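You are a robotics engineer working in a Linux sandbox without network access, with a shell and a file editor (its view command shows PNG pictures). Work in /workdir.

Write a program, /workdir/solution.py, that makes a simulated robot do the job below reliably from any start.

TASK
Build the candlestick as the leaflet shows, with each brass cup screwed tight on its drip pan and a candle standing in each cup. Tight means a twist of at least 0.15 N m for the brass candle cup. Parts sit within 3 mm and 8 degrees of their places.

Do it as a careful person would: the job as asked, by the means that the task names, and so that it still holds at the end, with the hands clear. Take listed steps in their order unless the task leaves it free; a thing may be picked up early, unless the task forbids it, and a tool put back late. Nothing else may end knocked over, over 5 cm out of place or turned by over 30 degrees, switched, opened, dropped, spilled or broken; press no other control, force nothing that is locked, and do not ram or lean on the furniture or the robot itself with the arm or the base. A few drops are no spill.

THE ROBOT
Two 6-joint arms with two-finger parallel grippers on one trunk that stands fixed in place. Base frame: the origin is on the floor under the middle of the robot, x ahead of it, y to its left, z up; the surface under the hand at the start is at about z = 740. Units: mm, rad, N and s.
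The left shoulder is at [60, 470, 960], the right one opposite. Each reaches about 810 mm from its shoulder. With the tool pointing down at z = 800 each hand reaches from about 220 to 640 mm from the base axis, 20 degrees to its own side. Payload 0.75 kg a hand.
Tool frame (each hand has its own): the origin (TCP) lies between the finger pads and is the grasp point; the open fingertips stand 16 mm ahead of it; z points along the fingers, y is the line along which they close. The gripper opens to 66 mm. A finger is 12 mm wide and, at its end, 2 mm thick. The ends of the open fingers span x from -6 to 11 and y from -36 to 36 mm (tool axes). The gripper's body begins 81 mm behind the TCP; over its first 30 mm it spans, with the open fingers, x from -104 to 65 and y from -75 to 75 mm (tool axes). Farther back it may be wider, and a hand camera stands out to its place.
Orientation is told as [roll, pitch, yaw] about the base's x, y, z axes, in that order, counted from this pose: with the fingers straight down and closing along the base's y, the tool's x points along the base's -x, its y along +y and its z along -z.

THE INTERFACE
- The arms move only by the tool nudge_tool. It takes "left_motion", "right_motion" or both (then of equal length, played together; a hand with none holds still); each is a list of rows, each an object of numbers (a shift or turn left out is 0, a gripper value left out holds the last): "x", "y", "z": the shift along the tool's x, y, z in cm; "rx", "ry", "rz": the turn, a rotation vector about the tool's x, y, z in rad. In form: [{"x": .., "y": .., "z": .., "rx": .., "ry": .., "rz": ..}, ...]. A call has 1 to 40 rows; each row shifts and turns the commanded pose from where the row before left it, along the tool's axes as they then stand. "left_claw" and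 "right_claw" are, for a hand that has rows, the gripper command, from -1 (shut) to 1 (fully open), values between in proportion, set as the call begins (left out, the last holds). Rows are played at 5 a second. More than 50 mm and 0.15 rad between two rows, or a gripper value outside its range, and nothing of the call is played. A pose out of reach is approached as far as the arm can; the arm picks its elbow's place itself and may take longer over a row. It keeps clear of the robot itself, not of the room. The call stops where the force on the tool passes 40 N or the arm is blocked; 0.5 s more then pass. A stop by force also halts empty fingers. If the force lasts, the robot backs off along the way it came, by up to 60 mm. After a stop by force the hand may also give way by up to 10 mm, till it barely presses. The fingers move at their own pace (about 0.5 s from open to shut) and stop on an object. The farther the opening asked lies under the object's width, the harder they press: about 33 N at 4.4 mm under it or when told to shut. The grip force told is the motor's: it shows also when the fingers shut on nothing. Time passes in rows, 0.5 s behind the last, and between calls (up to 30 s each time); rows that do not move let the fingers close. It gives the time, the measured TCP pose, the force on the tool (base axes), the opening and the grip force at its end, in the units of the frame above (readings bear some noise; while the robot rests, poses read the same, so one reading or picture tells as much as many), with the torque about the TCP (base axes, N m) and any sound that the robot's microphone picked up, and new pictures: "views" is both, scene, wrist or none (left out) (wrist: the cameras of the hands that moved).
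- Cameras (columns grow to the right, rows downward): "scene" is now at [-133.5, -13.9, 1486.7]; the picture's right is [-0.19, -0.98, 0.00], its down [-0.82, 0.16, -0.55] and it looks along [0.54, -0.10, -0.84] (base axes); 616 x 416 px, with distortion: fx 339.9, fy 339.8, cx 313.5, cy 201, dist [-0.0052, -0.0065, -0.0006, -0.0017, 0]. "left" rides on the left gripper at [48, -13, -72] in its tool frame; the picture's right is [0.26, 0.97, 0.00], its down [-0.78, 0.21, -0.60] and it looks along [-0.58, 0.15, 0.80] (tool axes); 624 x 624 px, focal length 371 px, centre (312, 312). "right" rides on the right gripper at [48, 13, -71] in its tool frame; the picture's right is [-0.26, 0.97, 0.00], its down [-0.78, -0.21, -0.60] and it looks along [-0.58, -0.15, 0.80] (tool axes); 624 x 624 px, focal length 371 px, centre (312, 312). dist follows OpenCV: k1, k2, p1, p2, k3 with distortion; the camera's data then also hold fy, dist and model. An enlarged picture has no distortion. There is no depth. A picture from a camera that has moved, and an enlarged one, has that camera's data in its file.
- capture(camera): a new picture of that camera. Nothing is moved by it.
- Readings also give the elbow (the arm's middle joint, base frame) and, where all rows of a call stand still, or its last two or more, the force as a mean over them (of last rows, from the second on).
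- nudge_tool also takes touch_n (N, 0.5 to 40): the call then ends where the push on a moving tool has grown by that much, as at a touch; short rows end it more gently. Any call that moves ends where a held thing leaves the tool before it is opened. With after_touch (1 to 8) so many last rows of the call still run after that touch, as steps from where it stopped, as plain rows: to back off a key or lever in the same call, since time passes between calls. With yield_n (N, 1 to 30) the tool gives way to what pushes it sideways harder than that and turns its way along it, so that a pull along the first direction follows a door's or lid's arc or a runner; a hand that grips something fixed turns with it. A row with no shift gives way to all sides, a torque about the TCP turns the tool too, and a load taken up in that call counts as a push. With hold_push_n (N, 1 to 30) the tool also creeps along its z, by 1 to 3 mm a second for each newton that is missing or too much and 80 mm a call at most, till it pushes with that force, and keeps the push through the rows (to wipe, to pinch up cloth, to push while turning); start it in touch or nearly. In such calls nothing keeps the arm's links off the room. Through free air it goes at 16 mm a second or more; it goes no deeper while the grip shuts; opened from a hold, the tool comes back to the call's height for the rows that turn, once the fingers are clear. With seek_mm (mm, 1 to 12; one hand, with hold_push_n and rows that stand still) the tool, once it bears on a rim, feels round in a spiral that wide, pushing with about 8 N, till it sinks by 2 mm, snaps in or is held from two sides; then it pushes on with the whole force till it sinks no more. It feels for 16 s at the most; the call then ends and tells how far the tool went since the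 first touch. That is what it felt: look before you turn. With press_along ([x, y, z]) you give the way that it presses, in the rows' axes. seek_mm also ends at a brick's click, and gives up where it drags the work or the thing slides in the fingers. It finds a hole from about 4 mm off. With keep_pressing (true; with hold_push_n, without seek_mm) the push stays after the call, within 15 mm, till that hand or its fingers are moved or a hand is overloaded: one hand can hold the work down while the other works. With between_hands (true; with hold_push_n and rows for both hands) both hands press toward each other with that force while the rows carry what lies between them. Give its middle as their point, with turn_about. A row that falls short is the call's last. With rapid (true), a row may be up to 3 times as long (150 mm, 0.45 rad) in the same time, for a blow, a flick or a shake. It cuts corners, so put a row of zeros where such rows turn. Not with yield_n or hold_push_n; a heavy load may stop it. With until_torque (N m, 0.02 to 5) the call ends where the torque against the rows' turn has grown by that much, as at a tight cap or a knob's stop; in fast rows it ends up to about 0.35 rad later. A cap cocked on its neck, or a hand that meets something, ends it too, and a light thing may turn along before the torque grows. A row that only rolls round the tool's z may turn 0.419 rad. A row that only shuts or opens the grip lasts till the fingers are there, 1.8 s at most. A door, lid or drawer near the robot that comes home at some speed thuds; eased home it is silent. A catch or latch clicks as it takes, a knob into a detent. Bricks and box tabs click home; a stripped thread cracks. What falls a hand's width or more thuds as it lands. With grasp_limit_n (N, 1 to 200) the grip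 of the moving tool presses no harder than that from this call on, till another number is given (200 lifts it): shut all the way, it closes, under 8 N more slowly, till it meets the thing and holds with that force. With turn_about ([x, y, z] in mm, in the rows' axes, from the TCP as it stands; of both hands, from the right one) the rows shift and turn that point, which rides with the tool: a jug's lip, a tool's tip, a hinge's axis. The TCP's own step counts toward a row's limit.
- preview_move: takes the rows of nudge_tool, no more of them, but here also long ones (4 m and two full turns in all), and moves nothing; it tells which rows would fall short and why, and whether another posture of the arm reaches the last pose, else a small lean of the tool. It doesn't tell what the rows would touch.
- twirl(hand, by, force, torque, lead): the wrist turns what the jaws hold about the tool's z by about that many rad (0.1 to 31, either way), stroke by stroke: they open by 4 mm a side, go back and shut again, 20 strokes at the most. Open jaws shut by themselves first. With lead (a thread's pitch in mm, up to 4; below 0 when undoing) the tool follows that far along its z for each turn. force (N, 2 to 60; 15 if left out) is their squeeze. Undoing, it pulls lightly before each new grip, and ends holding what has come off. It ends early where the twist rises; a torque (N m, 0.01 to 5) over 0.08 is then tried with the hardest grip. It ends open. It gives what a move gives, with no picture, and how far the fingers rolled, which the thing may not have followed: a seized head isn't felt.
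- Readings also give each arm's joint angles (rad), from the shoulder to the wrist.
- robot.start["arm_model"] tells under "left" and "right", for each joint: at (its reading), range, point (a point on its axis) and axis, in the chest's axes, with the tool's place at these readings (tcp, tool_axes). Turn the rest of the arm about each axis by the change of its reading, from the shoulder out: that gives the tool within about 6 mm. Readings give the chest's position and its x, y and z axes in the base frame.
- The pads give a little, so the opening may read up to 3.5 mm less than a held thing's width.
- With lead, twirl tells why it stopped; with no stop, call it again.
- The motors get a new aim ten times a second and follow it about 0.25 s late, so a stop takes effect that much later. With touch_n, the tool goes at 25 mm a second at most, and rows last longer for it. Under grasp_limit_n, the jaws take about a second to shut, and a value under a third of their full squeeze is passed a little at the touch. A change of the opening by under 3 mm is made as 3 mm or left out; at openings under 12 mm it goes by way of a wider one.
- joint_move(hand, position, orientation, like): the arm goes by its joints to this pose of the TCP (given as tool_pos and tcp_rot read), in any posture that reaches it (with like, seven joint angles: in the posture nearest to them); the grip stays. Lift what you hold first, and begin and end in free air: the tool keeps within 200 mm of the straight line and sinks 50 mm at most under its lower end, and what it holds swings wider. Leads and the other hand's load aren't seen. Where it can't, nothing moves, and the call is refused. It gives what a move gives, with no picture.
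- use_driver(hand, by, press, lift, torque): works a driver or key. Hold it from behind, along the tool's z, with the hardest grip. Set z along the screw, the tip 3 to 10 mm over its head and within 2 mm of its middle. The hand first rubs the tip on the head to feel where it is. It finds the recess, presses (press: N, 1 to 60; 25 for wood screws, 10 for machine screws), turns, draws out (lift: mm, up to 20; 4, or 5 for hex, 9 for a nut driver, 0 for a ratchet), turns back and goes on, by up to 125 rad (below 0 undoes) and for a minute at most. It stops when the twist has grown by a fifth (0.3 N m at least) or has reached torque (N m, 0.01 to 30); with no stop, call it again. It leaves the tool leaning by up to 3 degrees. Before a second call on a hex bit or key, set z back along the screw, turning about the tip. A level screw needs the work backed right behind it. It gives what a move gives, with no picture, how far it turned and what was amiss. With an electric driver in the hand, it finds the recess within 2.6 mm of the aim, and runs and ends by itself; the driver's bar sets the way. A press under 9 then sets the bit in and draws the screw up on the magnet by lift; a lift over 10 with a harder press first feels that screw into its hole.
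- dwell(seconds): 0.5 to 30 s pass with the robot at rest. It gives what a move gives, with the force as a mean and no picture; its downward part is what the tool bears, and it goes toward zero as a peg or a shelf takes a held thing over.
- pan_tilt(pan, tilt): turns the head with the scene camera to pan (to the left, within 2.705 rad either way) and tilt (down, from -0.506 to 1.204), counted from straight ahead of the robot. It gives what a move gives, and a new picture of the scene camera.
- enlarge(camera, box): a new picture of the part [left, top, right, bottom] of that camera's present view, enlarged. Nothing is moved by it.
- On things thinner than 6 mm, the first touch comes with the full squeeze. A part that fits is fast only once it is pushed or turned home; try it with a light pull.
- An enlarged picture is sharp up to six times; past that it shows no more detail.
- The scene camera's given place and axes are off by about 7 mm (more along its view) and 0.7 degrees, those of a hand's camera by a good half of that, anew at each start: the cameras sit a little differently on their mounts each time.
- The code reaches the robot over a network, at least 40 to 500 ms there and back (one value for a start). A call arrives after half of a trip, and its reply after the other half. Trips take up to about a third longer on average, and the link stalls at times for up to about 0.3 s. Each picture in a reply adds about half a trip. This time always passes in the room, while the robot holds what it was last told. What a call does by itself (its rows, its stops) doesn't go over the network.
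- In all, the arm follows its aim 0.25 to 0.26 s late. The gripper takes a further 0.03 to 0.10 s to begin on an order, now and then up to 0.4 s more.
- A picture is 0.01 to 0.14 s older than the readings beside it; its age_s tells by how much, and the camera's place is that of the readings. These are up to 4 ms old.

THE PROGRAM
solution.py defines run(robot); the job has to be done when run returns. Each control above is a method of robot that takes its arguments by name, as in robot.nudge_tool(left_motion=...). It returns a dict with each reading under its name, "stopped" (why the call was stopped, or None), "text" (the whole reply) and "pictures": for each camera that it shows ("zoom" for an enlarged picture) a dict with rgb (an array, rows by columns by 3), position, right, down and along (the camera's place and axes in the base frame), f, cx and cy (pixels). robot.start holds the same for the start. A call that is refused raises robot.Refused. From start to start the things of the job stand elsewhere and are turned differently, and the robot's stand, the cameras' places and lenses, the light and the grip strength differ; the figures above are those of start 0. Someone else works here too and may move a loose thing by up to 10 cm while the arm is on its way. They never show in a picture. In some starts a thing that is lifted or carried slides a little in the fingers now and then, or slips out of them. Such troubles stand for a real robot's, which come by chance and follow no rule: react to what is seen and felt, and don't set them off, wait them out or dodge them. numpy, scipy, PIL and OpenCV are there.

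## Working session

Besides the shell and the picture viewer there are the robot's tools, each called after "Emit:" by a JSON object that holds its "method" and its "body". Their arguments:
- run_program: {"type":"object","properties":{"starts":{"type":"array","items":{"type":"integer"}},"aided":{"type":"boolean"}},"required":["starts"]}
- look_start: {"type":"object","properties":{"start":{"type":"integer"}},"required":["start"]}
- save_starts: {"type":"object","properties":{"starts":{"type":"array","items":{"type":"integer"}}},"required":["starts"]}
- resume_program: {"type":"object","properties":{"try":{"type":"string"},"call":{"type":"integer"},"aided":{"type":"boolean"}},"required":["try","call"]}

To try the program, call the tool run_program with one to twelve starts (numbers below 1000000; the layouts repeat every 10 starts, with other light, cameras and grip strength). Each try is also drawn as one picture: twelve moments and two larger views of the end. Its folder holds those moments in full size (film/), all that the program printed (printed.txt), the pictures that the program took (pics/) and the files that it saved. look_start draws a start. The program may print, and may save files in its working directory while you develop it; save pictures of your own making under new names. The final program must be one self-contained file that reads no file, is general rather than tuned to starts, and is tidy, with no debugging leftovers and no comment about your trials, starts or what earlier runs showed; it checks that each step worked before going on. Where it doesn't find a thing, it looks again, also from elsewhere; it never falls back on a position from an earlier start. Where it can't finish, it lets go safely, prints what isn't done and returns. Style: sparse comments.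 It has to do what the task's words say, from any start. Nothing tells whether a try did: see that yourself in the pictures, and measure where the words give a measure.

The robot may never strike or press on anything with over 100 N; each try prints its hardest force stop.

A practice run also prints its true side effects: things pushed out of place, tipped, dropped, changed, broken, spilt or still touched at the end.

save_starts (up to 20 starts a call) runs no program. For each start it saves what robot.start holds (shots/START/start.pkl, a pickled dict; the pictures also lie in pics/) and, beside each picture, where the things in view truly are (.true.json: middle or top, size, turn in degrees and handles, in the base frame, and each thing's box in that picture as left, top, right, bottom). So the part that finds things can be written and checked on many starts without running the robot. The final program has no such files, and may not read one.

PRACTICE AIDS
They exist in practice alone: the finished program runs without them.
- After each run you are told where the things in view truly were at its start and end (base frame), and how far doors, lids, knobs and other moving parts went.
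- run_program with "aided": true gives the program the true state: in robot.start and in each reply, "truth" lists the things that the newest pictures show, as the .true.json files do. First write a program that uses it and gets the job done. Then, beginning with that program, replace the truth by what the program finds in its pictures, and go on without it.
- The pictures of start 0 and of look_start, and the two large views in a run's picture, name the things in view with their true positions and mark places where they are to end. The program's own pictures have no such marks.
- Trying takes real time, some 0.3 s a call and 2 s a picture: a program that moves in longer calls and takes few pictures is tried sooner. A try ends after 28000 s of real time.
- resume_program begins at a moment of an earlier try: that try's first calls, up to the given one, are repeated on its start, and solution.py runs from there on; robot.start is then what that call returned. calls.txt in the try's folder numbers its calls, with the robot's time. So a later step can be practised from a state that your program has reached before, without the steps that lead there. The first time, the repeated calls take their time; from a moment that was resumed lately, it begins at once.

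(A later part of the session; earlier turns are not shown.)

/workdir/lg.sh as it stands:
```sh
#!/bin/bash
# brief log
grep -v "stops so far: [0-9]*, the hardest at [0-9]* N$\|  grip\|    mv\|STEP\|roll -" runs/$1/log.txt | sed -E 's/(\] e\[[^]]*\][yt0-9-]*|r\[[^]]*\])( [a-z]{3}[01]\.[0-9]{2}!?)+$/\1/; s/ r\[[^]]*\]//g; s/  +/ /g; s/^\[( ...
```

Emit:
{"method": "run_program", "body": {"starts": [20,21,22,23,24,25,26,27,28,29], "aided": true}}

```text
start 20: the program ran to its end; ended at 2127 s after 951 calls; force stops 0; side effects: none; picture: runs/031_start20/film.png
truly, at the start (base frame, mm): candlestick foot middle [556.0, -28.0, 819.0], turned -9.0 degrees; iron ball middle [675.0, -402.0, 760.0], turned 21.0 degrees; long candle arm middle [310.0, -45.0, 769.0], turned -90.0 degrees; brass spacer middle [622.0, -162.0, 757.0], turned -176.0 degrees; short candle arm middle [377.0, 124.0, 767.0], turned 175.0 degrees; drip pan middle [345.0, 299.0, 745.0], turned 69.0 degrees; beeswax candle middle [377.0, -75.0, 779.0], turned -37.0 degrees; drip pan middle [626.0, 253.0, 745.0], turned -19.0 degrees; beeswax candle middle [344.0, -313.0, 779.0], turned 104.0 degrees; drip pan middle [529.0, 264.0, 745.0], turned 25.0 degrees; beeswax candle middle [526.0, -342.0, 779.0], turned -162.0 degrees; drip pan middle [387.0, 200.0, 745.0], turned 64.0 degrees; beeswax candle middle [481.0, -221.0, 779.0], turned -45.0 degrees; drip pan middle [534.0, 181.0, 745.0], turned -3.0 degrees; beeswax candle middle [517.0, -134.0, 779.0], turned -18.0 degrees; brass candle cup middle [404.0, 29.0, 753.0], turned -19.0 degrees
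truly, at the end (base frame, mm): candlestick foot middle [338.0, 4.0, 819.0], turned -33.0 degrees; iron ball middle [338.0, 3.0, 782.0], turned 146.0 degrees; long candle arm middle [339.0, 4.0, 800.0], turned 148.0 degrees; brass spacer middle [338.0, 4.0, 835.0], turned 151.0 degrees; short candle arm middle [338.0, 4.0, 856.0], turned 58.0 degrees; drip pan middle [339.0, 4.0, 889.0], turned -86.0 degrees; beeswax candle middle [438.0, -59.0, 873.0], turned 95.0 degrees; drip pan middle [382.0, 73.0, 869.0], turned -138.0 degrees; beeswax candle middle [239.0, 67.0, 873.0], turned 11.0 degrees; drip pan middle [295.0, -66.0, 869.0], turned 113.0 degrees; beeswax candle middle [339.0, 4.0, 941.0], turned 37.0 degrees; drip pan middle [239.0, 66.0, 821.0], turned 17.0 degrees; beeswax candle middle [383.0, 73.0, 921.0], turned -32.0 degrees; drip pan middle [439.0, -60.0, 821.0], turned -4.0 degrees; beeswax candle middle [294.0, -65.0, 921.0], turned 132.0 degrees; brass candle cup middle [382.0, 73.0, 884.0], turned -80.0 degrees
calls 951 cpu 66 undone 0

start 21: the program ran to its end; ended at 2192 s after 1137 calls; force stops 0; side effects: none; picture: runs/031_start21/film.png
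truly, at the start (base frame, mm): candlestick foot middle [536.0, 153.0, 819.0], turned -73.0 degrees; iron ball middle [517.0, -20.0, 760.0], turned -104.0 degrees; long candle arm middle [378.0, 114.0, 769.0], turned 67.0 degrees; brass spacer middle [383.0, -95.0, 757.0], turned -159.0 degrees; short candle arm middle [726.0, 365.0, 767.0], turned 28.0 degrees; drip pan middle [350.0, 441.0, 745.0], turned -80.0 degrees; beeswax candle middle [529.0, -264.0, 779.0], turned -38.0 degrees; drip pan middle [315.0, 334.0, 745.0], turned -96.0 degrees; beeswax candle middle [319.0, -43.0, 779.0], turned -9.0 degrees; drip pan middle [471.0, 309.0, 745.0], turned 38.0 degrees; beeswax candle middle [431.0, -118.0, 779.0], turned 130.0 degrees; drip pan middle [556.0, 311.0, 745.0], turned -179.0 degrees; beeswax candle middle [480.0, -201.0, 779.0], turned 49.0 degrees; drip pan middle [663.0, 510.0, 745.0], turned -159.0 degrees; beeswax candle middle [469.0, -243.0, 779.0], turned 13.0 degrees; brass candle cup middle [286.0, -160.0, 753.0], turned 62.0 degrees
truly, at the end (base frame, mm): candlestick foot middle [350.0, 1.0, 819.0], turned -62.0 degrees; iron ball middle [350.0, 1.0, 782.0], turned -151.0 degrees; long candle arm middle [350.0, 1.0, 800.0], turned -151.0 degrees; brass spacer middle [350.0, 1.0, 835.0], turned 31.0 degrees; short candle arm middle [350.0, 1.0, 856.0], turned -61.0 degrees; drip pan middle [351.0, 1.0, 889.0], turned 117.0 degrees; beeswax candle middle [248.0, -58.0, 873.0], turned 6.0 degrees; drip pan middle [453.0, 58.0, 821.0], turned 24.0 degrees; beeswax candle middle [453.0, 59.0, 873.0], turned 110.0 degrees; drip pan middle [390.0, -72.0, 869.0], turned 133.0 degrees; beeswax candle middle [311.0, 74.0, 921.0], turned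 129.0 degrees; drip pan middle [248.0, -58.0, 821.0], turned 180.0 degrees; beeswax candle middle [350.0, 1.0, 941.0], turned 77.0 degrees; drip pan middle [312.0, 73.0, 869.0], turned 110.0 degrees; beeswax candle middle [389.0, -71.0, 921.0], turned 57.0 degrees; brass candle cup middle [453.0, 59.0, 836.0], turned 36.0 degrees
calls 1137 cpu 82 undone 0

start 22: the program ran to its end; ended at 2402 s after 1146 calls; force stops 1, the hardest at 40 N; side effects: none; picture: runs/031_start22/film.png
truly, at the start (base frame, mm): candlestick foot middle [489.0, 87.0, 819.0], turned -93.0 degrees; iron ball middle [459.0, -17.0, 760.0], turned 1.0 degrees; long candle arm middle [328.0, -79.0, 769.0], turned -103.0 degrees; brass spacer middle [529.0, -233.0, 757.0], turned 167.0 degrees; short candle arm middle [690.0, 440.0, 767.0], turned 49.0 degrees; drip pan middle [339.0, 240.0, 745.0], turned 174.0 degrees; beeswax candle middle [644.0, -240.0, 779.0], turned 122.0 degrees; drip pan middle [413.0, 327.0, 745.0], turned -3.0 degrees; beeswax candle middle [597.0, 74.0, 779.0], turned 114.0 degrees; drip pan middle [325.0, 326.0, 745.0], turned 4.0 degrees; beeswax candle middle [601.0, 23.0, 779.0], turned -144.0 degrees; drip pan middle [375.0, 128.0, 745.0], turned -178.0 degrees; beeswax candle middle [509.0, -70.0, 779.0], turned -98.0 degrees; drip pan middle [555.0, 253.0, 745.0], turned -71.0 degrees; beeswax candle middle [484.0, -284.0, 779.0], turned -148.0 degrees; brass candle cup middle [522.0, -149.0, 753.0], turned -126.0 degrees
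truly, at the end (base frame, mm): candlestick foot middle [342.0, -1.0, 819.0], turned -63.0 degrees; iron ball middle [342.0, -1.0, 782.0], turned -62.0 degrees; long candle arm middle [342.0, -1.0, 800.0], turned 28.0 degrees; brass spacer middle [342.0, -1.0, 835.0], turned 120.0 degrees; short candle arm middle [343.0, -1.0, 856.0], turned -63.0 degrees; drip pan middle [238.0, -55.0, 821.0], turned -144.0 degrees; beeswax candle middle [305.0, 73.0, 921.0], turned -137.0 degrees; drip pan middle [343.0, -1.0, 889.0], turned -18.0 degrees; beeswax candle middle [239.0, -57.0, 873.0], turned 140.0 degrees; drip pan middle [381.0, -74.0, 869.0], turned 150.0 degrees; beeswax candle middle [380.0, -74.0, 921.0], turned -178.0 degrees; drip pan middle [447.0, 55.0, 821.0], turned 103.0 degrees; beeswax candle middle [342.0, 0.0, 941.0], turned -86.0 degrees; drip pan middle [304.0, 72.0, 869.0], turned -141.0 degrees; beeswax candle middle [447.0, 55.0, 873.0], turned -153.0 degrees; brass candle cup middle [305.0, 72.0, 884.0], turned -101.0 degrees
calls 1146 cpu 92 undone 0

start 23: the program ran to its end; ended at 2458 s after 1242 calls; force stops 0; side effects: none; picture: runs/031_start23/film.png
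truly, at the start (base frame, mm): candlestick foot middle [556.0, -15.0, 819.0], turned -78.0 degrees; iron ball middle [733.0, -261.0, 760.0], turned -75.0 degrees; long candle arm middle [374.0, -46.0, 769.0], turned -120.0 degrees; brass spacer middle [706.0, -192.0, 757.0], turned -45.0 degrees; short candle arm middle [671.0, 298.0, 767.0], turned -63.0 degrees; drip pan middle [438.0, 322.0, 745.0], turned 0.0 degrees; beeswax candle middle [515.0, -213.0, 779.0], turned 179.0 degrees; drip pan middle [563.0, 179.0, 745.0], turned -101.0 degrees; beeswax candle middle [395.0, -310.0, 779.0], turned -133.0 degrees; drip pan middle [366.0, 149.0, 745.0], turned 158.0 degrees; beeswax candle middle [696.0, -86.0, 779.0], turned -50.0 degrees; drip pan middle [471.0, 135.0, 745.0], turned -168.0 degrees; beeswax candle middle [480.0, -372.0, 779.0], turned -12.0 degrees; drip pan middle [552.0, 310.0, 745.0], turned -112.0 degrees; beeswax candle middle [567.0, -325.0, 779.0], turned -45.0 degrees; brass candle cup middle [454.0, -264.0, 753.0], turned -176.0 degrees
truly, at the end (base frame, mm): candlestick foot middle [363.0, -27.0, 819.0], turned -48.0 degrees; iron ball middle [363.0, -27.0, 782.0], turned -137.0 degrees; long candle arm middle [363.0, -27.0, 800.0], turned -138.0 degrees; brass spacer middle [362.0, -27.0, 835.0], turned -49.0 degrees; short candle arm middle [362.0, -27.0, 856.0], turned -48.0 degrees; drip pan middle [308.0, 33.0, 869.0], turned -93.0 degrees; beeswax candle middle [308.0, 34.0, 921.0], turned -154.0 degrees; drip pan middle [417.0, -89.0, 869.0], turned -49.0 degrees; beeswax candle middle [450.0, 53.0, 873.0], turned 11.0 degrees; drip pan middle [451.0, 53.0, 821.0], turned 111.0 degrees; beeswax candle middle [363.0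, -27.0, 941.0], turned -23.0 degrees; drip pan middle [275.0, -106.0, 821.0], turned -40.0 degrees; beeswax candle middle [275.0, -106.0, 873.0], turned -3.0 degrees; drip pan middle [362.0, -28.0, 889.0], turned 94.0 degrees; beeswax candle middle [417.0, -88.0, 921.0], turned -94.0 degrees; brass candle cup middle [417.0, -89.0, 884.0], turned 150.0 degrees
calls 1242 cpu 80 undone 0

start 24: the program ran to its end; ended at 2277 s after 1201 calls; force stops 0; side effects: none; picture: runs/031_start24/film.png
truly, at the start (base frame, mm): candlestick foot middle [487.0, -15.0, 819.0], turned -88.0 degrees; iron ball middle [376.0, -31.0, 760.0], turned 141.0 degrees; long candle arm middle [307.0, -26.0, 769.0], turned -88.0 degrees; brass spacer middle [467.0, -115.0, 757.0], turned 50.0 degrees; short candle arm middle [628.0, 161.0, 767.0], turned 72.0 degrees; drip pan middle [608.0, 335.0, 745.0], turned 48.0 degrees; beeswax candle middle [501.0, 83.0, 779.0], turned -56.0 degrees; drip pan middle [537.0, 190.0, 745.0], turned -22.0 degrees; beeswax candle middle [714.0, -303.0, 779.0], turned 37.0 degrees; drip pan middle [512.0, 287.0, 745.0], turned -112.0 degrees; beeswax candle middle [600.0, -63.0, 779.0], turned 21.0 degrees; drip pan middle [289.0, 168.0, 745.0], turned -140.0 degrees; beeswax candle middle [390.0, -296.0, 779.0], turned 152.0 degrees; drip pan middle [381.0, 300.0, 745.0], turned -38.0 degrees; beeswax candle middle [287.0, -277.0, 779.0], turned -40.0 degrees; brass candle cup middle [373.0, 117.0, 753.0], turned -45.0 degrees
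truly, at the end (base frame, mm): candlestick foot middle [313.0, 30.0, 819.0], turned -127.0 degrees; iron ball middle [313.0, 29.0, 782.0], turned 53.0 degrees; long candle arm middle [313.0, 30.0, 800.0], turned -127.0 degrees; brass spacer middle [313.0, 30.0, 835.0], turned -35.0 degrees; short candle arm middle [313.0, 30.0, 856.0], turned 143.0 degrees; drip pan middle [383.0, 124.0, 821.0], turned -5.0 degrees; beeswax candle middle [243.0, -66.0, 873.0], turned -94.0 degrees; drip pan middle [378.0, -20.0, 869.0], turned 91.0 degrees; beeswax candle middle [313.0, 30.0, 941.0], turned 45.0 degrees; drip pan middle [242.0, -66.0, 821.0], turned 165.0 degrees; beeswax candle middle [378.0, -19.0, 921.0], turned -122.0 degrees; drip pan middle [313.0, 29.0, 889.0], turned 173.0 degrees; beeswax candle middle [383.0, 125.0, 873.0], turned 130.0 degrees; drip pan middle [248.0, 78.0, 869.0], turned -136.0 degrees; beeswax candle middle [247.0, 80.0, 921.0], turned -123.0 degrees; brass candle cup middle [243.0, -65.0, 836.0], turned -37.0 degrees
calls 1201 cpu 83 undone 0

start 25: the program ran to its end; ended at 2128 s after 1002 calls; force stops 0; side effects: none; picture: runs/031_start25/film.png
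truly, at the start (base frame, mm): candlestick foot middle [571.0, 80.0, 819.0], turned -103.0 degrees; iron ball middle [509.0, -205.0, 760.0], turned 97.0 degrees; long candle arm middle [305.0, 47.0, 769.0], turned 93.0 degrees; brass spacer middle [691.0, -145.0, 757.0], turned 103.0 degrees; short candle arm middle [611.0, 401.0, 767.0], turned 105.0 degrees; drip pan middle [508.0, 395.0, 745.0], turned 28.0 degrees; beeswax candle middle [453.0, 0.0, 779.0], turned 68.0 degrees; drip pan middle [305.0, 238.0, 745.0], turned 166.0 degrees; beeswax candle middle [367.0, 78.0, 779.0], turned -141.0 degrees; drip pan middle [613.0, 221.0, 745.0], turned -58.0 degrees; beeswax candle middle [469.0, -58.0, 779.0], turned -73.0 degrees; drip pan middle [513.0, 260.0, 745.0], turned 162.0 degrees; beeswax candle middle [535.0, -27.0, 779.0], turned 71.0 degrees; drip pan middle [395.0, 241.0, 745.0], turned 123.0 degrees; beeswax candle middle [428.0, -250.0, 779.0], turned 94.0 degrees; brass candle cup middle [305.0, -269.0, 753.0], turned 89.0 degrees
truly, at the end (base frame, mm): candlestick foot middle [316.0, 3.0, 819.0], turned -147.0 degrees; iron ball middle [317.0, 2.0, 782.0], turned 35.0 degrees; long candle arm middle [316.0, 2.0, 800.0], turned 124.0 degrees; brass spacer middle [316.0, 3.0, 835.0], turned -144.0 degrees; short candle arm middle [316.0, 3.0, 856.0], turned -147.0 degrees; drip pan middle [384.0, 47.0, 869.0], turned -103.0 degrees; beeswax candle middle [247.0, -43.0, 921.0], turned -86.0 degrees; drip pan middle [250.0, 100.0, 821.0], turned 110.0 degrees; beeswax candle middle [382.0, -96.0, 873.0], turned 14.0 degrees; drip pan middle [316.0, 2.0, 889.0], turned -129.0 degrees; beeswax candle middle [317.0, 3.0, 941.0], turned -41.0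 degrees; drip pan middle [382.0, -96.0, 821.0], turned 30.0 degrees; beeswax candle middle [385.0, 48.0, 921.0], turned 94.0 degrees; drip pan middle [248.0, -42.0, 869.0], turned -144.0 degrees; beeswax candle middle [251.0, 101.0, 873.0], turned 82.0 degrees; brass candle cup middle [251.0, 101.0, 836.0], turned 3.0 degrees
calls 1002 cpu 101 undone 0

start 26: the program ran to its end; ended at 862 s after 421 calls; force stops 0; side effects: none; picture: runs/031_start26/film.png
truly, at the start (base frame, mm): candlestick foot middle [513.0, 58.0, 819.0], turned -8.0 degrees; iron ball middle [389.0, -83.0, 760.0], turned -83.0 degrees; long candle arm middle [344.0, 152.0, 769.0], turned -89.0 degrees; brass spacer middle [284.0, -216.0, 757.0], turned -99.0 degrees; short candle arm middle [569.0, 194.0, 767.0], turned -161.0 degrees; drip pan middle [556.0, 456.0, 745.0], turned -173.0 degrees; beeswax candle middle [421.0, 253.0, 779.0], turned -108.0 degrees; drip pan middle [557.0, 329.0, 745.0], turned 64.0 degrees; beeswax candle middle [517.0, -75.0, 779.0], turned -142.0 degrees; drip pan middle [292.0, 337.0, 745.0], turned -94.0 degrees; beeswax candle middle [653.0, -142.0, 779.0], turned -84.0 degrees; drip pan middle [650.0, 330.0, 745.0], turned -106.0 degrees; beeswax candle middle [713.0, -192.0, 779.0], turned 12.0 degrees; drip pan middle [459.0, 333.0, 745.0], turned -131.0 degrees; beeswax candle middle [293.0, -166.0, 779.0], turned -11.0 degrees; brass candle cup middle [398.0, 101.0, 753.0], turned 169.0 degrees
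truly, at the end (base frame, mm): candlestick foot middle [362.0, 52.0, 819.0], turned 13.0 degrees; iron ball middle [363.0, 52.0, 782.0], turned -166.0 degrees; long candle arm middle [362.0, 52.0, 800.0], turned 13.0 degrees; brass spacer middle [363.0, 52.0, 835.0], turned -167.0 degrees; short candle arm middle [363.0, 52.0, 857.0], turned -77.0 degrees; drip pan middle [556.0, 456.0, 745.0], turned -173.0 degrees; beeswax candle middle [421.0, 253.0, 779.0], turned -108.0 degrees; drip pan middle [541.0, 36.0, 745.0], turned -109.0 degrees; beeswax candle middle [517.0, -75.0, 779.0], turned -142.0 degrees; drip pan middle [292.0, 337.0, 745.0], turned -94.0 degrees; beeswax candle middle [653.0, -142.0, 779.0], turned -84.0 degrees; drip pan middle [650.0, 330.0, 745.0], turned -106.0 degrees; beeswax candle middle [713.0, -192.0, 779.0], turned 12.0 degrees; drip pan middle [459.0, 333.0, 745.0], turned -131.0 degrees; beeswax candle middle [293.0, -166.0, 779.0], turned -11.0 degrees; brass candle cup middle [327.0, 417.0, 757.0], turned 149.0 degrees
calls 421 cpu 55 undone 15

start 27: the program ran to its end; ended at 1899 s after 945 calls; force stops 0; side effects: none; picture: runs/031_start27/film.png
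truly, at the start (base frame, mm): candlestick foot middle [549.0, 200.0, 819.0], turned 4.0 degrees; iron ball middle [513.0, -133.0, 760.0], turned 132.0 degrees; long candle arm middle [309.0, 80.0, 769.0], turned -90.0 degrees; brass spacer middle [444.0, -131.0, 757.0], turned 49.0 degrees; short candle arm middle [762.0, 381.0, 767.0], turned -32.0 degrees; drip pan middle [258.0, 475.0, 745.0], turned -65.0 degrees; beeswax candle middle [504.0, 54.0, 779.0], turned -68.0 degrees; drip pan middle [382.0, 340.0, 745.0], turned 176.0 degrees; beeswax candle middle [462.0, -190.0, 779.0], turned 175.0 degrees; drip pan middle [427.0, 243.0, 745.0], turned 69.0 degrees; beeswax candle middle [423.0, -31.0, 779.0], turned -16.0 degrees; drip pan middle [409.0, 148.0, 745.0], turned -166.0 degrees; beeswax candle middle [629.0, 65.0, 779.0], turned -11.0 degrees; drip pan middle [575.0, 318.0, 745.0], turned -112.0 degrees; beeswax candle middle [573.0, 83.0, 779.0], turned -117.0 degrees; brass candle cup middle [469.0, -21.0, 753.0], turned 0.0 degrees
truly, at the end (base frame, mm): candlestick foot middle [317.0, -8.0, 819.0], turned -24.0 degrees; iron ball middle [317.0, -8.0, 782.0], turned -114.0 degrees; long candle arm middle [317.0, -8.0, 800.0], turned -114.0 degrees; brass spacer middle [317.0, -8.0, 835.0], turned 158.0 degrees; short candle arm middle [317.0, -8.0, 856.0], turned -24.0 degrees; drip pan middle [317.0, -8.0, 889.0], turned 89.0 degrees; beeswax candle middle [268.0, -116.0, 873.0], turned 117.0 degrees; drip pan middle [391.0, -42.0, 869.0], turned 75.0 degrees; beeswax candle middle [242.0, 26.0, 921.0], turned -149.0 degrees; drip pan middle [365.0, 100.0, 821.0], turned -75.0 degrees; beeswax candle middle [365.0, 100.0, 873.0],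 turned 126.0 degrees; drip pan middle [268.0, -116.0, 821.0], turned 94.0 degrees; beeswax candle middle [317.0, -8.0, 941.0], turned -109.0 degrees; drip pan middle [242.0, 25.0, 869.0], turned 28.0 degrees; beeswax candle middle [392.0, -43.0, 921.0], turned 173.0 degrees; brass candle cup middle [365.0, 100.0, 836.0], turned 77.0 degrees
calls 945 cpu 92 undone 0

start 28: the program ran to its end; ended at 1616 s after 742 calls; force stops 0; side effects: none; picture: runs/031_start28/film.png
truly, at the start (base frame, mm): candlestick foot middle [487.0, -88.0, 819.0], turned -91.0 degrees; iron ball middle [664.0, -411.0, 760.0], turned 66.0 degrees; long candle arm middle [297.0, -78.0, 769.0], turned -88.0 degrees; brass spacer middle [317.0, -453.0, 757.0], turned 73.0 degrees; short candle arm middle [600.0, 87.0, 767.0], turned 68.0 degrees; drip pan middle [406.0, 156.0, 745.0], turned 59.0 degrees; beeswax candle middle [294.0, -341.0, 779.0], turned -58.0 degrees; drip pan middle [305.0, 163.0, 745.0], turned 26.0 degrees; beeswax candle middle [617.0, -88.0, 779.0], turned 167.0 degrees; drip pan middle [413.0, 242.0, 745.0], turned -92.0 degrees; beeswax candle middle [404.0, -249.0, 779.0], turned -34.0 degrees; drip pan middle [410.0, 29.0, 745.0], turned -18.0 degrees; beeswax candle middle [440.0, -205.0, 779.0], turned -86.0 degrees; drip pan middle [489.0, 173.0, 745.0], turned 76.0 degrees; beeswax candle middle [443.0, -321.0, 779.0], turned -99.0 degrees; brass candle cup middle [363.0, -136.0, 753.0], turned 75.0 degrees
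truly, at the end (base frame, mm): candlestick foot middle [345.0, -25.0, 819.0], turned -118.0 degrees; iron ball middle [345.0, -25.0, 782.0], turned 152.0 degrees; long candle arm middle [345.0, -24.0, 800.0], turned -29.0 degrees; brass spacer middle [345.0, -24.0, 835.0], turned 152.0 degrees; short candle arm middle [345.0, -24.0, 857.0], turned 62.0 degrees; drip pan middle [383.0, 48.0, 869.0], turned 45.0 degrees; beeswax candle middle [294.0, -341.0, 779.0], turned -58.0 degrees; drip pan middle [447.0, -82.0, 821.0], turned 113.0 degrees; beeswax candle middle [617.0, -88.0, 779.0], turned 167.0 degrees; drip pan middle [413.0, 242.0, 745.0], turned -92.0 degrees; beeswax candle middle [404.0, -249.0, 779.0], turned -34.0 degrees; drip pan middle [243.0, 33.0, 821.0], turned 74.0 degrees; beeswax candle middle [440.0, -205.0, 779.0], turned -86.0 degrees; drip pan middle [307.0, -98.0, 869.0], turned 124.0 degrees; beeswax candle middle [443.0, -321.0, 779.0], turned -99.0 degrees; brass candle cup middle [559.0, 237.0, 757.0], turned 69.0 degrees
calls 742 cpu 142 undone 11

start 29: the program ran to its end; ended at 521 s after 269 calls; force stops 0; side effects: none; picture: runs/031_start29/film.png
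truly, at the start (base frame, mm): candlestick foot middle [481.0, -106.0, 819.0], turned -93.0 degrees; iron ball middle [606.0, -159.0, 760.0], turned 160.0 degrees; long candle arm middle [269.0, -146.0, 769.0], turned -90.0 degrees; brass spacer middle [469.0, -278.0, 757.0], turned 170.0 degrees; short candle arm middle [690.0, 244.0, 767.0], turned -106.0 degrees; drip pan middle [413.0, 43.0, 745.0], turned 8.0 degrees; beeswax candle middle [631.0, 25.0, 779.0], turned -37.0 degrees; drip pan middle [308.0, 240.0, 745.0], turned 17.0 degrees; beeswax candle middle [283.0, -451.0, 779.0], turned -32.0 degrees; drip pan middle [536.0, 11.0, 745.0], turned -94.0 degrees; beeswax candle middle [672.0, -472.0, 779.0], turned -22.0 degrees; drip pan middle [471.0, 190.0, 745.0], turned 69.0 degrees; beeswax candle middle [655.0, -343.0, 779.0], turned 175.0 degrees; drip pan middle [570.0, 164.0, 745.0], turned 13.0 degrees; beeswax candle middle [516.0, -359.0, 779.0], turned 78.0 degrees; brass candle cup middle [348.0, -104.0, 753.0], turned -71.0 degrees
truly, at the end (base frame, mm): candlestick foot middle [375.0, -124.0, 819.0], turned -133.0 degrees; iron ball middle [606.0, -159.0, 760.0], turned 160.0 degrees; long candle arm middle [269.0, -146.0, 769.0], turned -90.0 degrees; brass spacer middle [364.0, -248.0, 757.0], turned 44.0 degrees; short candle arm middle [690.0, 244.0, 767.0], turned -106.0 degrees; drip pan middle [413.0, 43.0, 745.0], turned 8.0 degrees; beeswax candle middle [631.0, 25.0, 779.0], turned -37.0 degrees; drip pan middle [308.0, 240.0, 745.0], turned 17.0 degrees; beeswax candle middle [283.0, -451.0, 779.0], turned -32.0 degrees; drip pan middle [536.0, 11.0, 745.0], turned -94.0 degrees; beeswax candle middle [672.0, -472.0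, 779.0], turned -22.0 degrees; drip pan middle [471.0, 190.0, 745.0], turned 69.0 degrees; beeswax candle middle [655.0, -343.0, 779.0], turned 175.0 degrees; drip pan middle [570.0, 164.0, 745.0], turned 13.0 degrees; beeswax candle middle [516.0, -359.0, 779.0], turned 78.0 degrees; brass candle cup middle [368.0, -418.0, 757.0], turned 179.0 degrees
calls 269 cpu 59 undone 19
```

```bash
cd /workdir; for r in runs/031*; do echo "== $r"; grep -E "Trying|Stopping|While|Not done|built|Trace|INSPECT" $r/log.txt | cut -c1-100 | head -12; grep ARM $r/log.txt | tail -1 | cut -c1-150; done
```

```text
== runs/031_start20
[951 2123] The candlestick is built.
[714 1634]   ARM skews 0.1 -0.2 foot -32.1 [344.5   1.5] TRUE foot -33.0 [339.0, 3.0] iron -1 long 1 brass4 short1 pans 0.8 1.0
== runs/031_start21
[95 229] Trying again: the right hand was stopped: stopped in row 4 (right hand): the held thing lef
[96 231] Trying again: the spacer slipped out of the fingers.
[128 292] Trying again: the left hand was stopped: stopped in row 4 (left hand): the held thing left
[129 293] Trying again: the cup slipped out of the fingers.
[803 1576] Trying again: the candlestick is not where it was.
[1137 2190] The candlestick is built.
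[931 1818]   ARM skews 0.5 -0.3 foot 28.8 [343.6  -2. ] TRUE foot -62.0 [350.0, 1.0] iron 1 long 2 brass3 short1 pans 1.7 0.7
== runs/031_start22
[240 555] Trying again: the fingers did not shut on the foot.
[242 560] Trying again: the left hand was stopped: stopped in row 6 (left hand): the force on the to
[354 753] Trying again: the ball would not go on.
[1146 2399] The candlestick is built.
[915 1937]   ARM skews 0.2 -0.2 foot 27.3 [342.5  -0.5] TRUE foot -63.0 [342.0, 0.0] iron 1 long 1 brass3 short0 pans 0.8 0.5
== runs/031_start23
[363 725] Trying again: the long arm would not go on.
[467 894] Trying again: the long arm would not go on.
[1242 2455] The candlestick is built.
[993 1988]   ARM skews 0.4 0.4 foot 41.3 [361.1 -25.9] TRUE foot -48.0 [363.0, -27.0] iron 1 long 0 brass-1 short0 pans 0.1 0.0
== runs/031_start24
[422 799] Trying again: the spacer would not go on.
[1201 2276] The candlestick is built.
[968 1847]   ARM skews -0.2 -0.2 foot 53.6 [312.1  25.9] TRUE foot -126.0 [313.0, 30.0] iron -1 long 0 brass1 short0 pans -0.4 -0.6
== runs/031_start25
[131 333] Trying again: the right hand was stopped: stopped in row 30 (right hand): the held thing l
[132 335] Trying again: the cup slipped out of the fingers.
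[324 707] Trying again: the right hand was stopped: stopped in row 4 (right hand): the held thing le
[325 709] Trying again: the spacer slipped out of the fingers.
[1002 2125] The candlestick is built.
[781 1687]   ARM skews 0.4 -0.2 foot 123.7 [313.5   2. ] TRUE foot -147.0 [316.0, 3.0] iron 2 long 1 brass3 short0 pans 1.0 0.5
== runs/031_start26
[336 689] Trying again: the pan does not sit in its place.
[337 690] INSPECT pan [480.4  74.9 818.1]
[340 701] Trying again: the candlestick is not where it was.
[347 705] INSPECT pan [478.8  80.3 817.5]
[350 720] Trying again: the candlestick is not where it was.
[357 725] INSPECT pan [478.6  80.6 817.6]
[360 740] Trying again: the candlestick is not where it was.
[367 744] INSPECT pan [478.3  80.5 817.8]
[370 760] Trying again: the candlestick is not where it was.
[377 764] INSPECT pan [478.1  80.5 817.9]
[380 779] Trying again: the candlestick is not where it was.
[387 783] INSPECT pan [478.   80.5 818. ]
== runs/031_start27
[945 1898] The candlestick is built.
[718 1476]   ARM skews -0.1 -0.0 foot 66.4 [323.   -3.7] TRUE foot -24.0 [317.0, -8.0] iron 0 long 0 brass2 short0 pans 0.0 0.3
== runs/031_start28
[501 964] Trying again: the pan is not where it was.
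[509 978] Trying again: the pan is not where it was.
[538 1059] Trying again: the pan is not found.
[567 1137] Trying again: the pan is not found.
[596 1216] Trying again: the pan is not found.
[625 1295] Trying again: the pan is not found.
[654 1375] Trying again: the pan is not found.
[683 1454] Trying again: the pan is not found.
[712 1534] Trying again: the pan is not found.
[741 1614] Trying again: the pan is not found.
[741 1614] Stopping: the pan is not found
[742 1616] Not done: pan, cup, cup, cup, cup, cup, candle, candle, candle, candle, candle.
== runs/031_start29
[47 144] Trying again: something lies where the cup was to go.
[146 324] Trying again: the fingers did not shut on the cup.
[185 406] Trying again: the foot is not where it was.
[208 446] Trying again: the fingers did not shut on the ball.
[214 453] Trying again: the fingers did not shut on the ball.
[220 460] Trying again: the fingers did not shut on the ball.
[226 468] Trying again: the fingers did not shut on the ball.
[232 475] Trying again: the fingers did not shut on the ball.
[238 482] Trying again: the fingers did not shut on the ball.
[245 490] Trying again: the fingers did not shut on the ball.
[252 502] Trying again: the fingers did not shut on the ball.
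[260 511] Trying again: the fingers did not shut on the ball.
```

```bash
cd /workdir; ./lg.sh 031_start29 150 | awk '$1>=30 && $1<=48' | grep -v rehearse; echo ...; grep -E "^\[(14[0-6]|18[0-9]|19[0-9]|20[0-9]|21[0-4]) " runs/031_start29/log.txt | grep -v -E "STEP|rehearse" | sed -E 's/ r\[[^]]*\]//g; s/  +/ /g' | cut -c1-150
```

```text
32 sink True 0.8,-0.8,9.5 .. 3.0,0.1,0.8 3.2,0.3,0.7 Fz 10.3
34 look r spa0.92/98 d[ 0.2 -0.1 -0. ] e[ 0.3 -1.7 -0. ]y0
34 PICK right cup rest 1 [ 348. -105.6 753.3] open 43.5 tilt 34 q [ 1.1 -0.8 1.8 -1.4 0.4 -1.2]
35 look r cup0.99/78 d[-0.6 1.5 0.3] e[-0.2 -1.3 0.3]
41 sink False -0.3,0.1,11.0 .. -0.5,0.3,4.9 -0.4,0.5,4.9 Fz 3.9
43 DOWN [307. 74. 740.] rest 0
44 look r cup0.96/53 d[-1.1 -0.2 -0.6] e[ 1. -1.4 1.9]t2
45 TEXT nudge_tool the right wrist leant on something, up to 7 N
46 TEXT nudge_tool the right wrist leant on something, up to 7 N
47 TEXT nudge_tool the right wrist leant on something, up to 6 N
47 sink False 0.9,4.9,17.5 1.1,5.3,17.4 1.1,5.3,17.5 Fz 4.9
47 Trying again: something lies where the cup was to go.
47 RECOVER right cup
48 TEXT nudge_tool the right wrist leant on something, up to 6 N
...
[144 321] sink False -11.9,-3.7,2.9 -11.7,-1.7,0.1 -7.9,-0.7,2.7 7.5,0.7,27.7 Fz -4.6
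[145 322] grip 0 -> 0.0 23.7
[146 324] grip 43.5 -> 43.5 0.1
[146 324] Trying again: the fingers did not shut on the cup.
[146 324] RECOVER right None
[181 394] sink False -28.1,6.2,3.8 -27.7,6.3,3.8 -26.9,6.3,3.6 Fz 29.2
[183 397] grip 42.5 -> 42.4 0.0
[184 399] look r cup0.82/135 d[-8.5 -4.6 0.2] lon0.85 cup0.00! spa0.97
[184 399] PICK right foot rest 0 [ 481.5 -108.8 818.7] open 35.6 tilt 36 q [ 0.9 -0.6 1.2 -0.8 0.9 1.6]
[185 406] look r foo0.09!/15 d[-0.1 0.2 -0.5] e[ 18.5 -36.8 -0.3]y-12 pan0.59! rac0.77! bal0.91 can0.00! cup1.00! can1.00! can0.00!
[185 406] adopt: unknown ['foot']
[185 406] Trying again: the foot is not where it was.
[185 406] RECOVER right None
[192 411] adopt: unknown []
[192 411] PICK right foot rest 0 [464.4 -74.9 818.7] open 35.6 tilt 36 q [ 1. -0.6 1.2 -0.8 0.8 1.5]
[193 418] look r foo0.85/173 d[ 1.1 -0.4 -0.1] e[ 2.4 -3.1 -0.3]y-7 pan0.67 rac1.00! can0.00! bal0.82
[193 418] adopt: unknown []
[198 425] sink True -3.3,1.5,5.4 -0.4,1.3,4.6 1.0,0.4,0.5 -0.7,-0.2,0.1 Fz -1.4
[199 427] grip 0 -> 10.3 33.1
[201 433] grip 34.6 -> 34.4 0.0
[202 434] look r foo0.83/163 d[-1.5 -0.5 0. ] e[ 1. -2.1 -0.3]y-5 lon0.00! spa0.97 cup1.00 cup0.00! rac0.86 bal0.00! cup0.96
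[202 434] PICK right ball rest 0 [ 606.3 -162.2 759.9] open 58 tilt 28 q [ 0.5 -0.4 0.9 0.3 0.7 -0.9]
[203 440] look r bal1.00/90 d[ 0.1 -0.4 -0.1] e[ 0.4 -3.2 -0.1]y1 rac1.00 can1.00 pan0.73
[206 443] sink False -70.2,43.8,264.9 -72.3,27.3,270.5 Fz 6.0
[207 444] grip 0 -> 0.0 25.8
[208 446] grip 58 -> 58.1 0.1
[208 446] Trying again: the fingers did not shut on the ball.
[208 446] RECOVER right None
[208 446] PICK right ball rest 0 [ 606.4 -162.2 759.9] open 58 tilt 28 q [ 0.5 -0.4 0.9 0.3 0.7 -0.8]
[209 447] look r bal1.00/84 d[ 0.5 0. -0. ] e[ 0.9 -3.2 -0.1]y0 rac1.00
[212 450] sink False -74.4,26.3,295.6 -79.6,13.3,303.0 Fz 5.9
[213 451] grip 0 -> 0.0 25.8
[214 453] grip 58 -> 58.0 0.0
[214 453] Trying again: the fingers did not shut on the ball.
[214 453] RECOVER right None
[214 453] PICK right ball rest 0 [ 606.9 -162.2 759.9] open 58 tilt 28 q [ 0.5 -0.4 0.9 0.3 0.7 -0.8]
```

```bash
cd /workdir; ls; wc -l dev/*.py; ls runs | tail -15
```

```text
D.pkl
G.pkl
G2.pkl
G3.pkl
__pycache__
a.png
a.txt
b.png
b.txt
build.py
by.py
cf.py
ck.py
d8.py
det
dev
dev_bak1
dev_bak2
dev_bak3
dev_bak4
dev_bak5
devlib.py
e1.py
e2.py
edit1.py
edit2.py
edit3.py
edit4.py
edit5.py
eg.py
fc.py
fd.py
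fp.py
fy.py
gm.py
gm2.py
gv.py
gv2.py
k1.py
k2.py
lag.py
lf.py
lf2.py
lg.sh
load.py
m.png
m2.png
mk.sh
mock.py
mock_a.png
mock_a.txt
mock_b.png
mock_b.txt
mont.py
ms.py
pa.txt
pb.txt
pics
pt.py
pt2.py
rack.py
reh.py
runs
scr.py
shots
show.py
solution.py
sq.py
st.py
st2.py
start0
stp.py
sub.py
t1.py
t2.py
t3.py
t4.py
t5.py
t6.py
t7.py
t8.py
t9.py
ta.py
ta2.py
ta3.py
ta4.py
td.py
tm.py
tm2.py
tm3.py
tp.py
why.py
why2.py
x1.py
x2.py
x3.py
x4.py
x_play.py
yw.py
    93 dev/a_core.py
    71 dev/b_arm.py
    52 dev/base0.py
    54 dev/c_old.py
   134 dev/c_shapes.py
   243 dev/d_edges.py
    13 dev/dbg.py
   235 dev/e_find.py
   140 dev/f_belief.py
   183 dev/g_hand.py
   195 dev/h_plan.py
   208 dev/i_eyes.py
   417 dev/j_skills.py
   330 dev/k_plan.py
   237 dev/l_job.py
   129 dev/z_dev.py
  2734 total
027_start18
027_start19
028_start13
029_start10
030_start10
031_start20
031_start21
031_start22
031_start23
031_start24
031_start25
031_start26
031_start27
031_start28
031_start29
```

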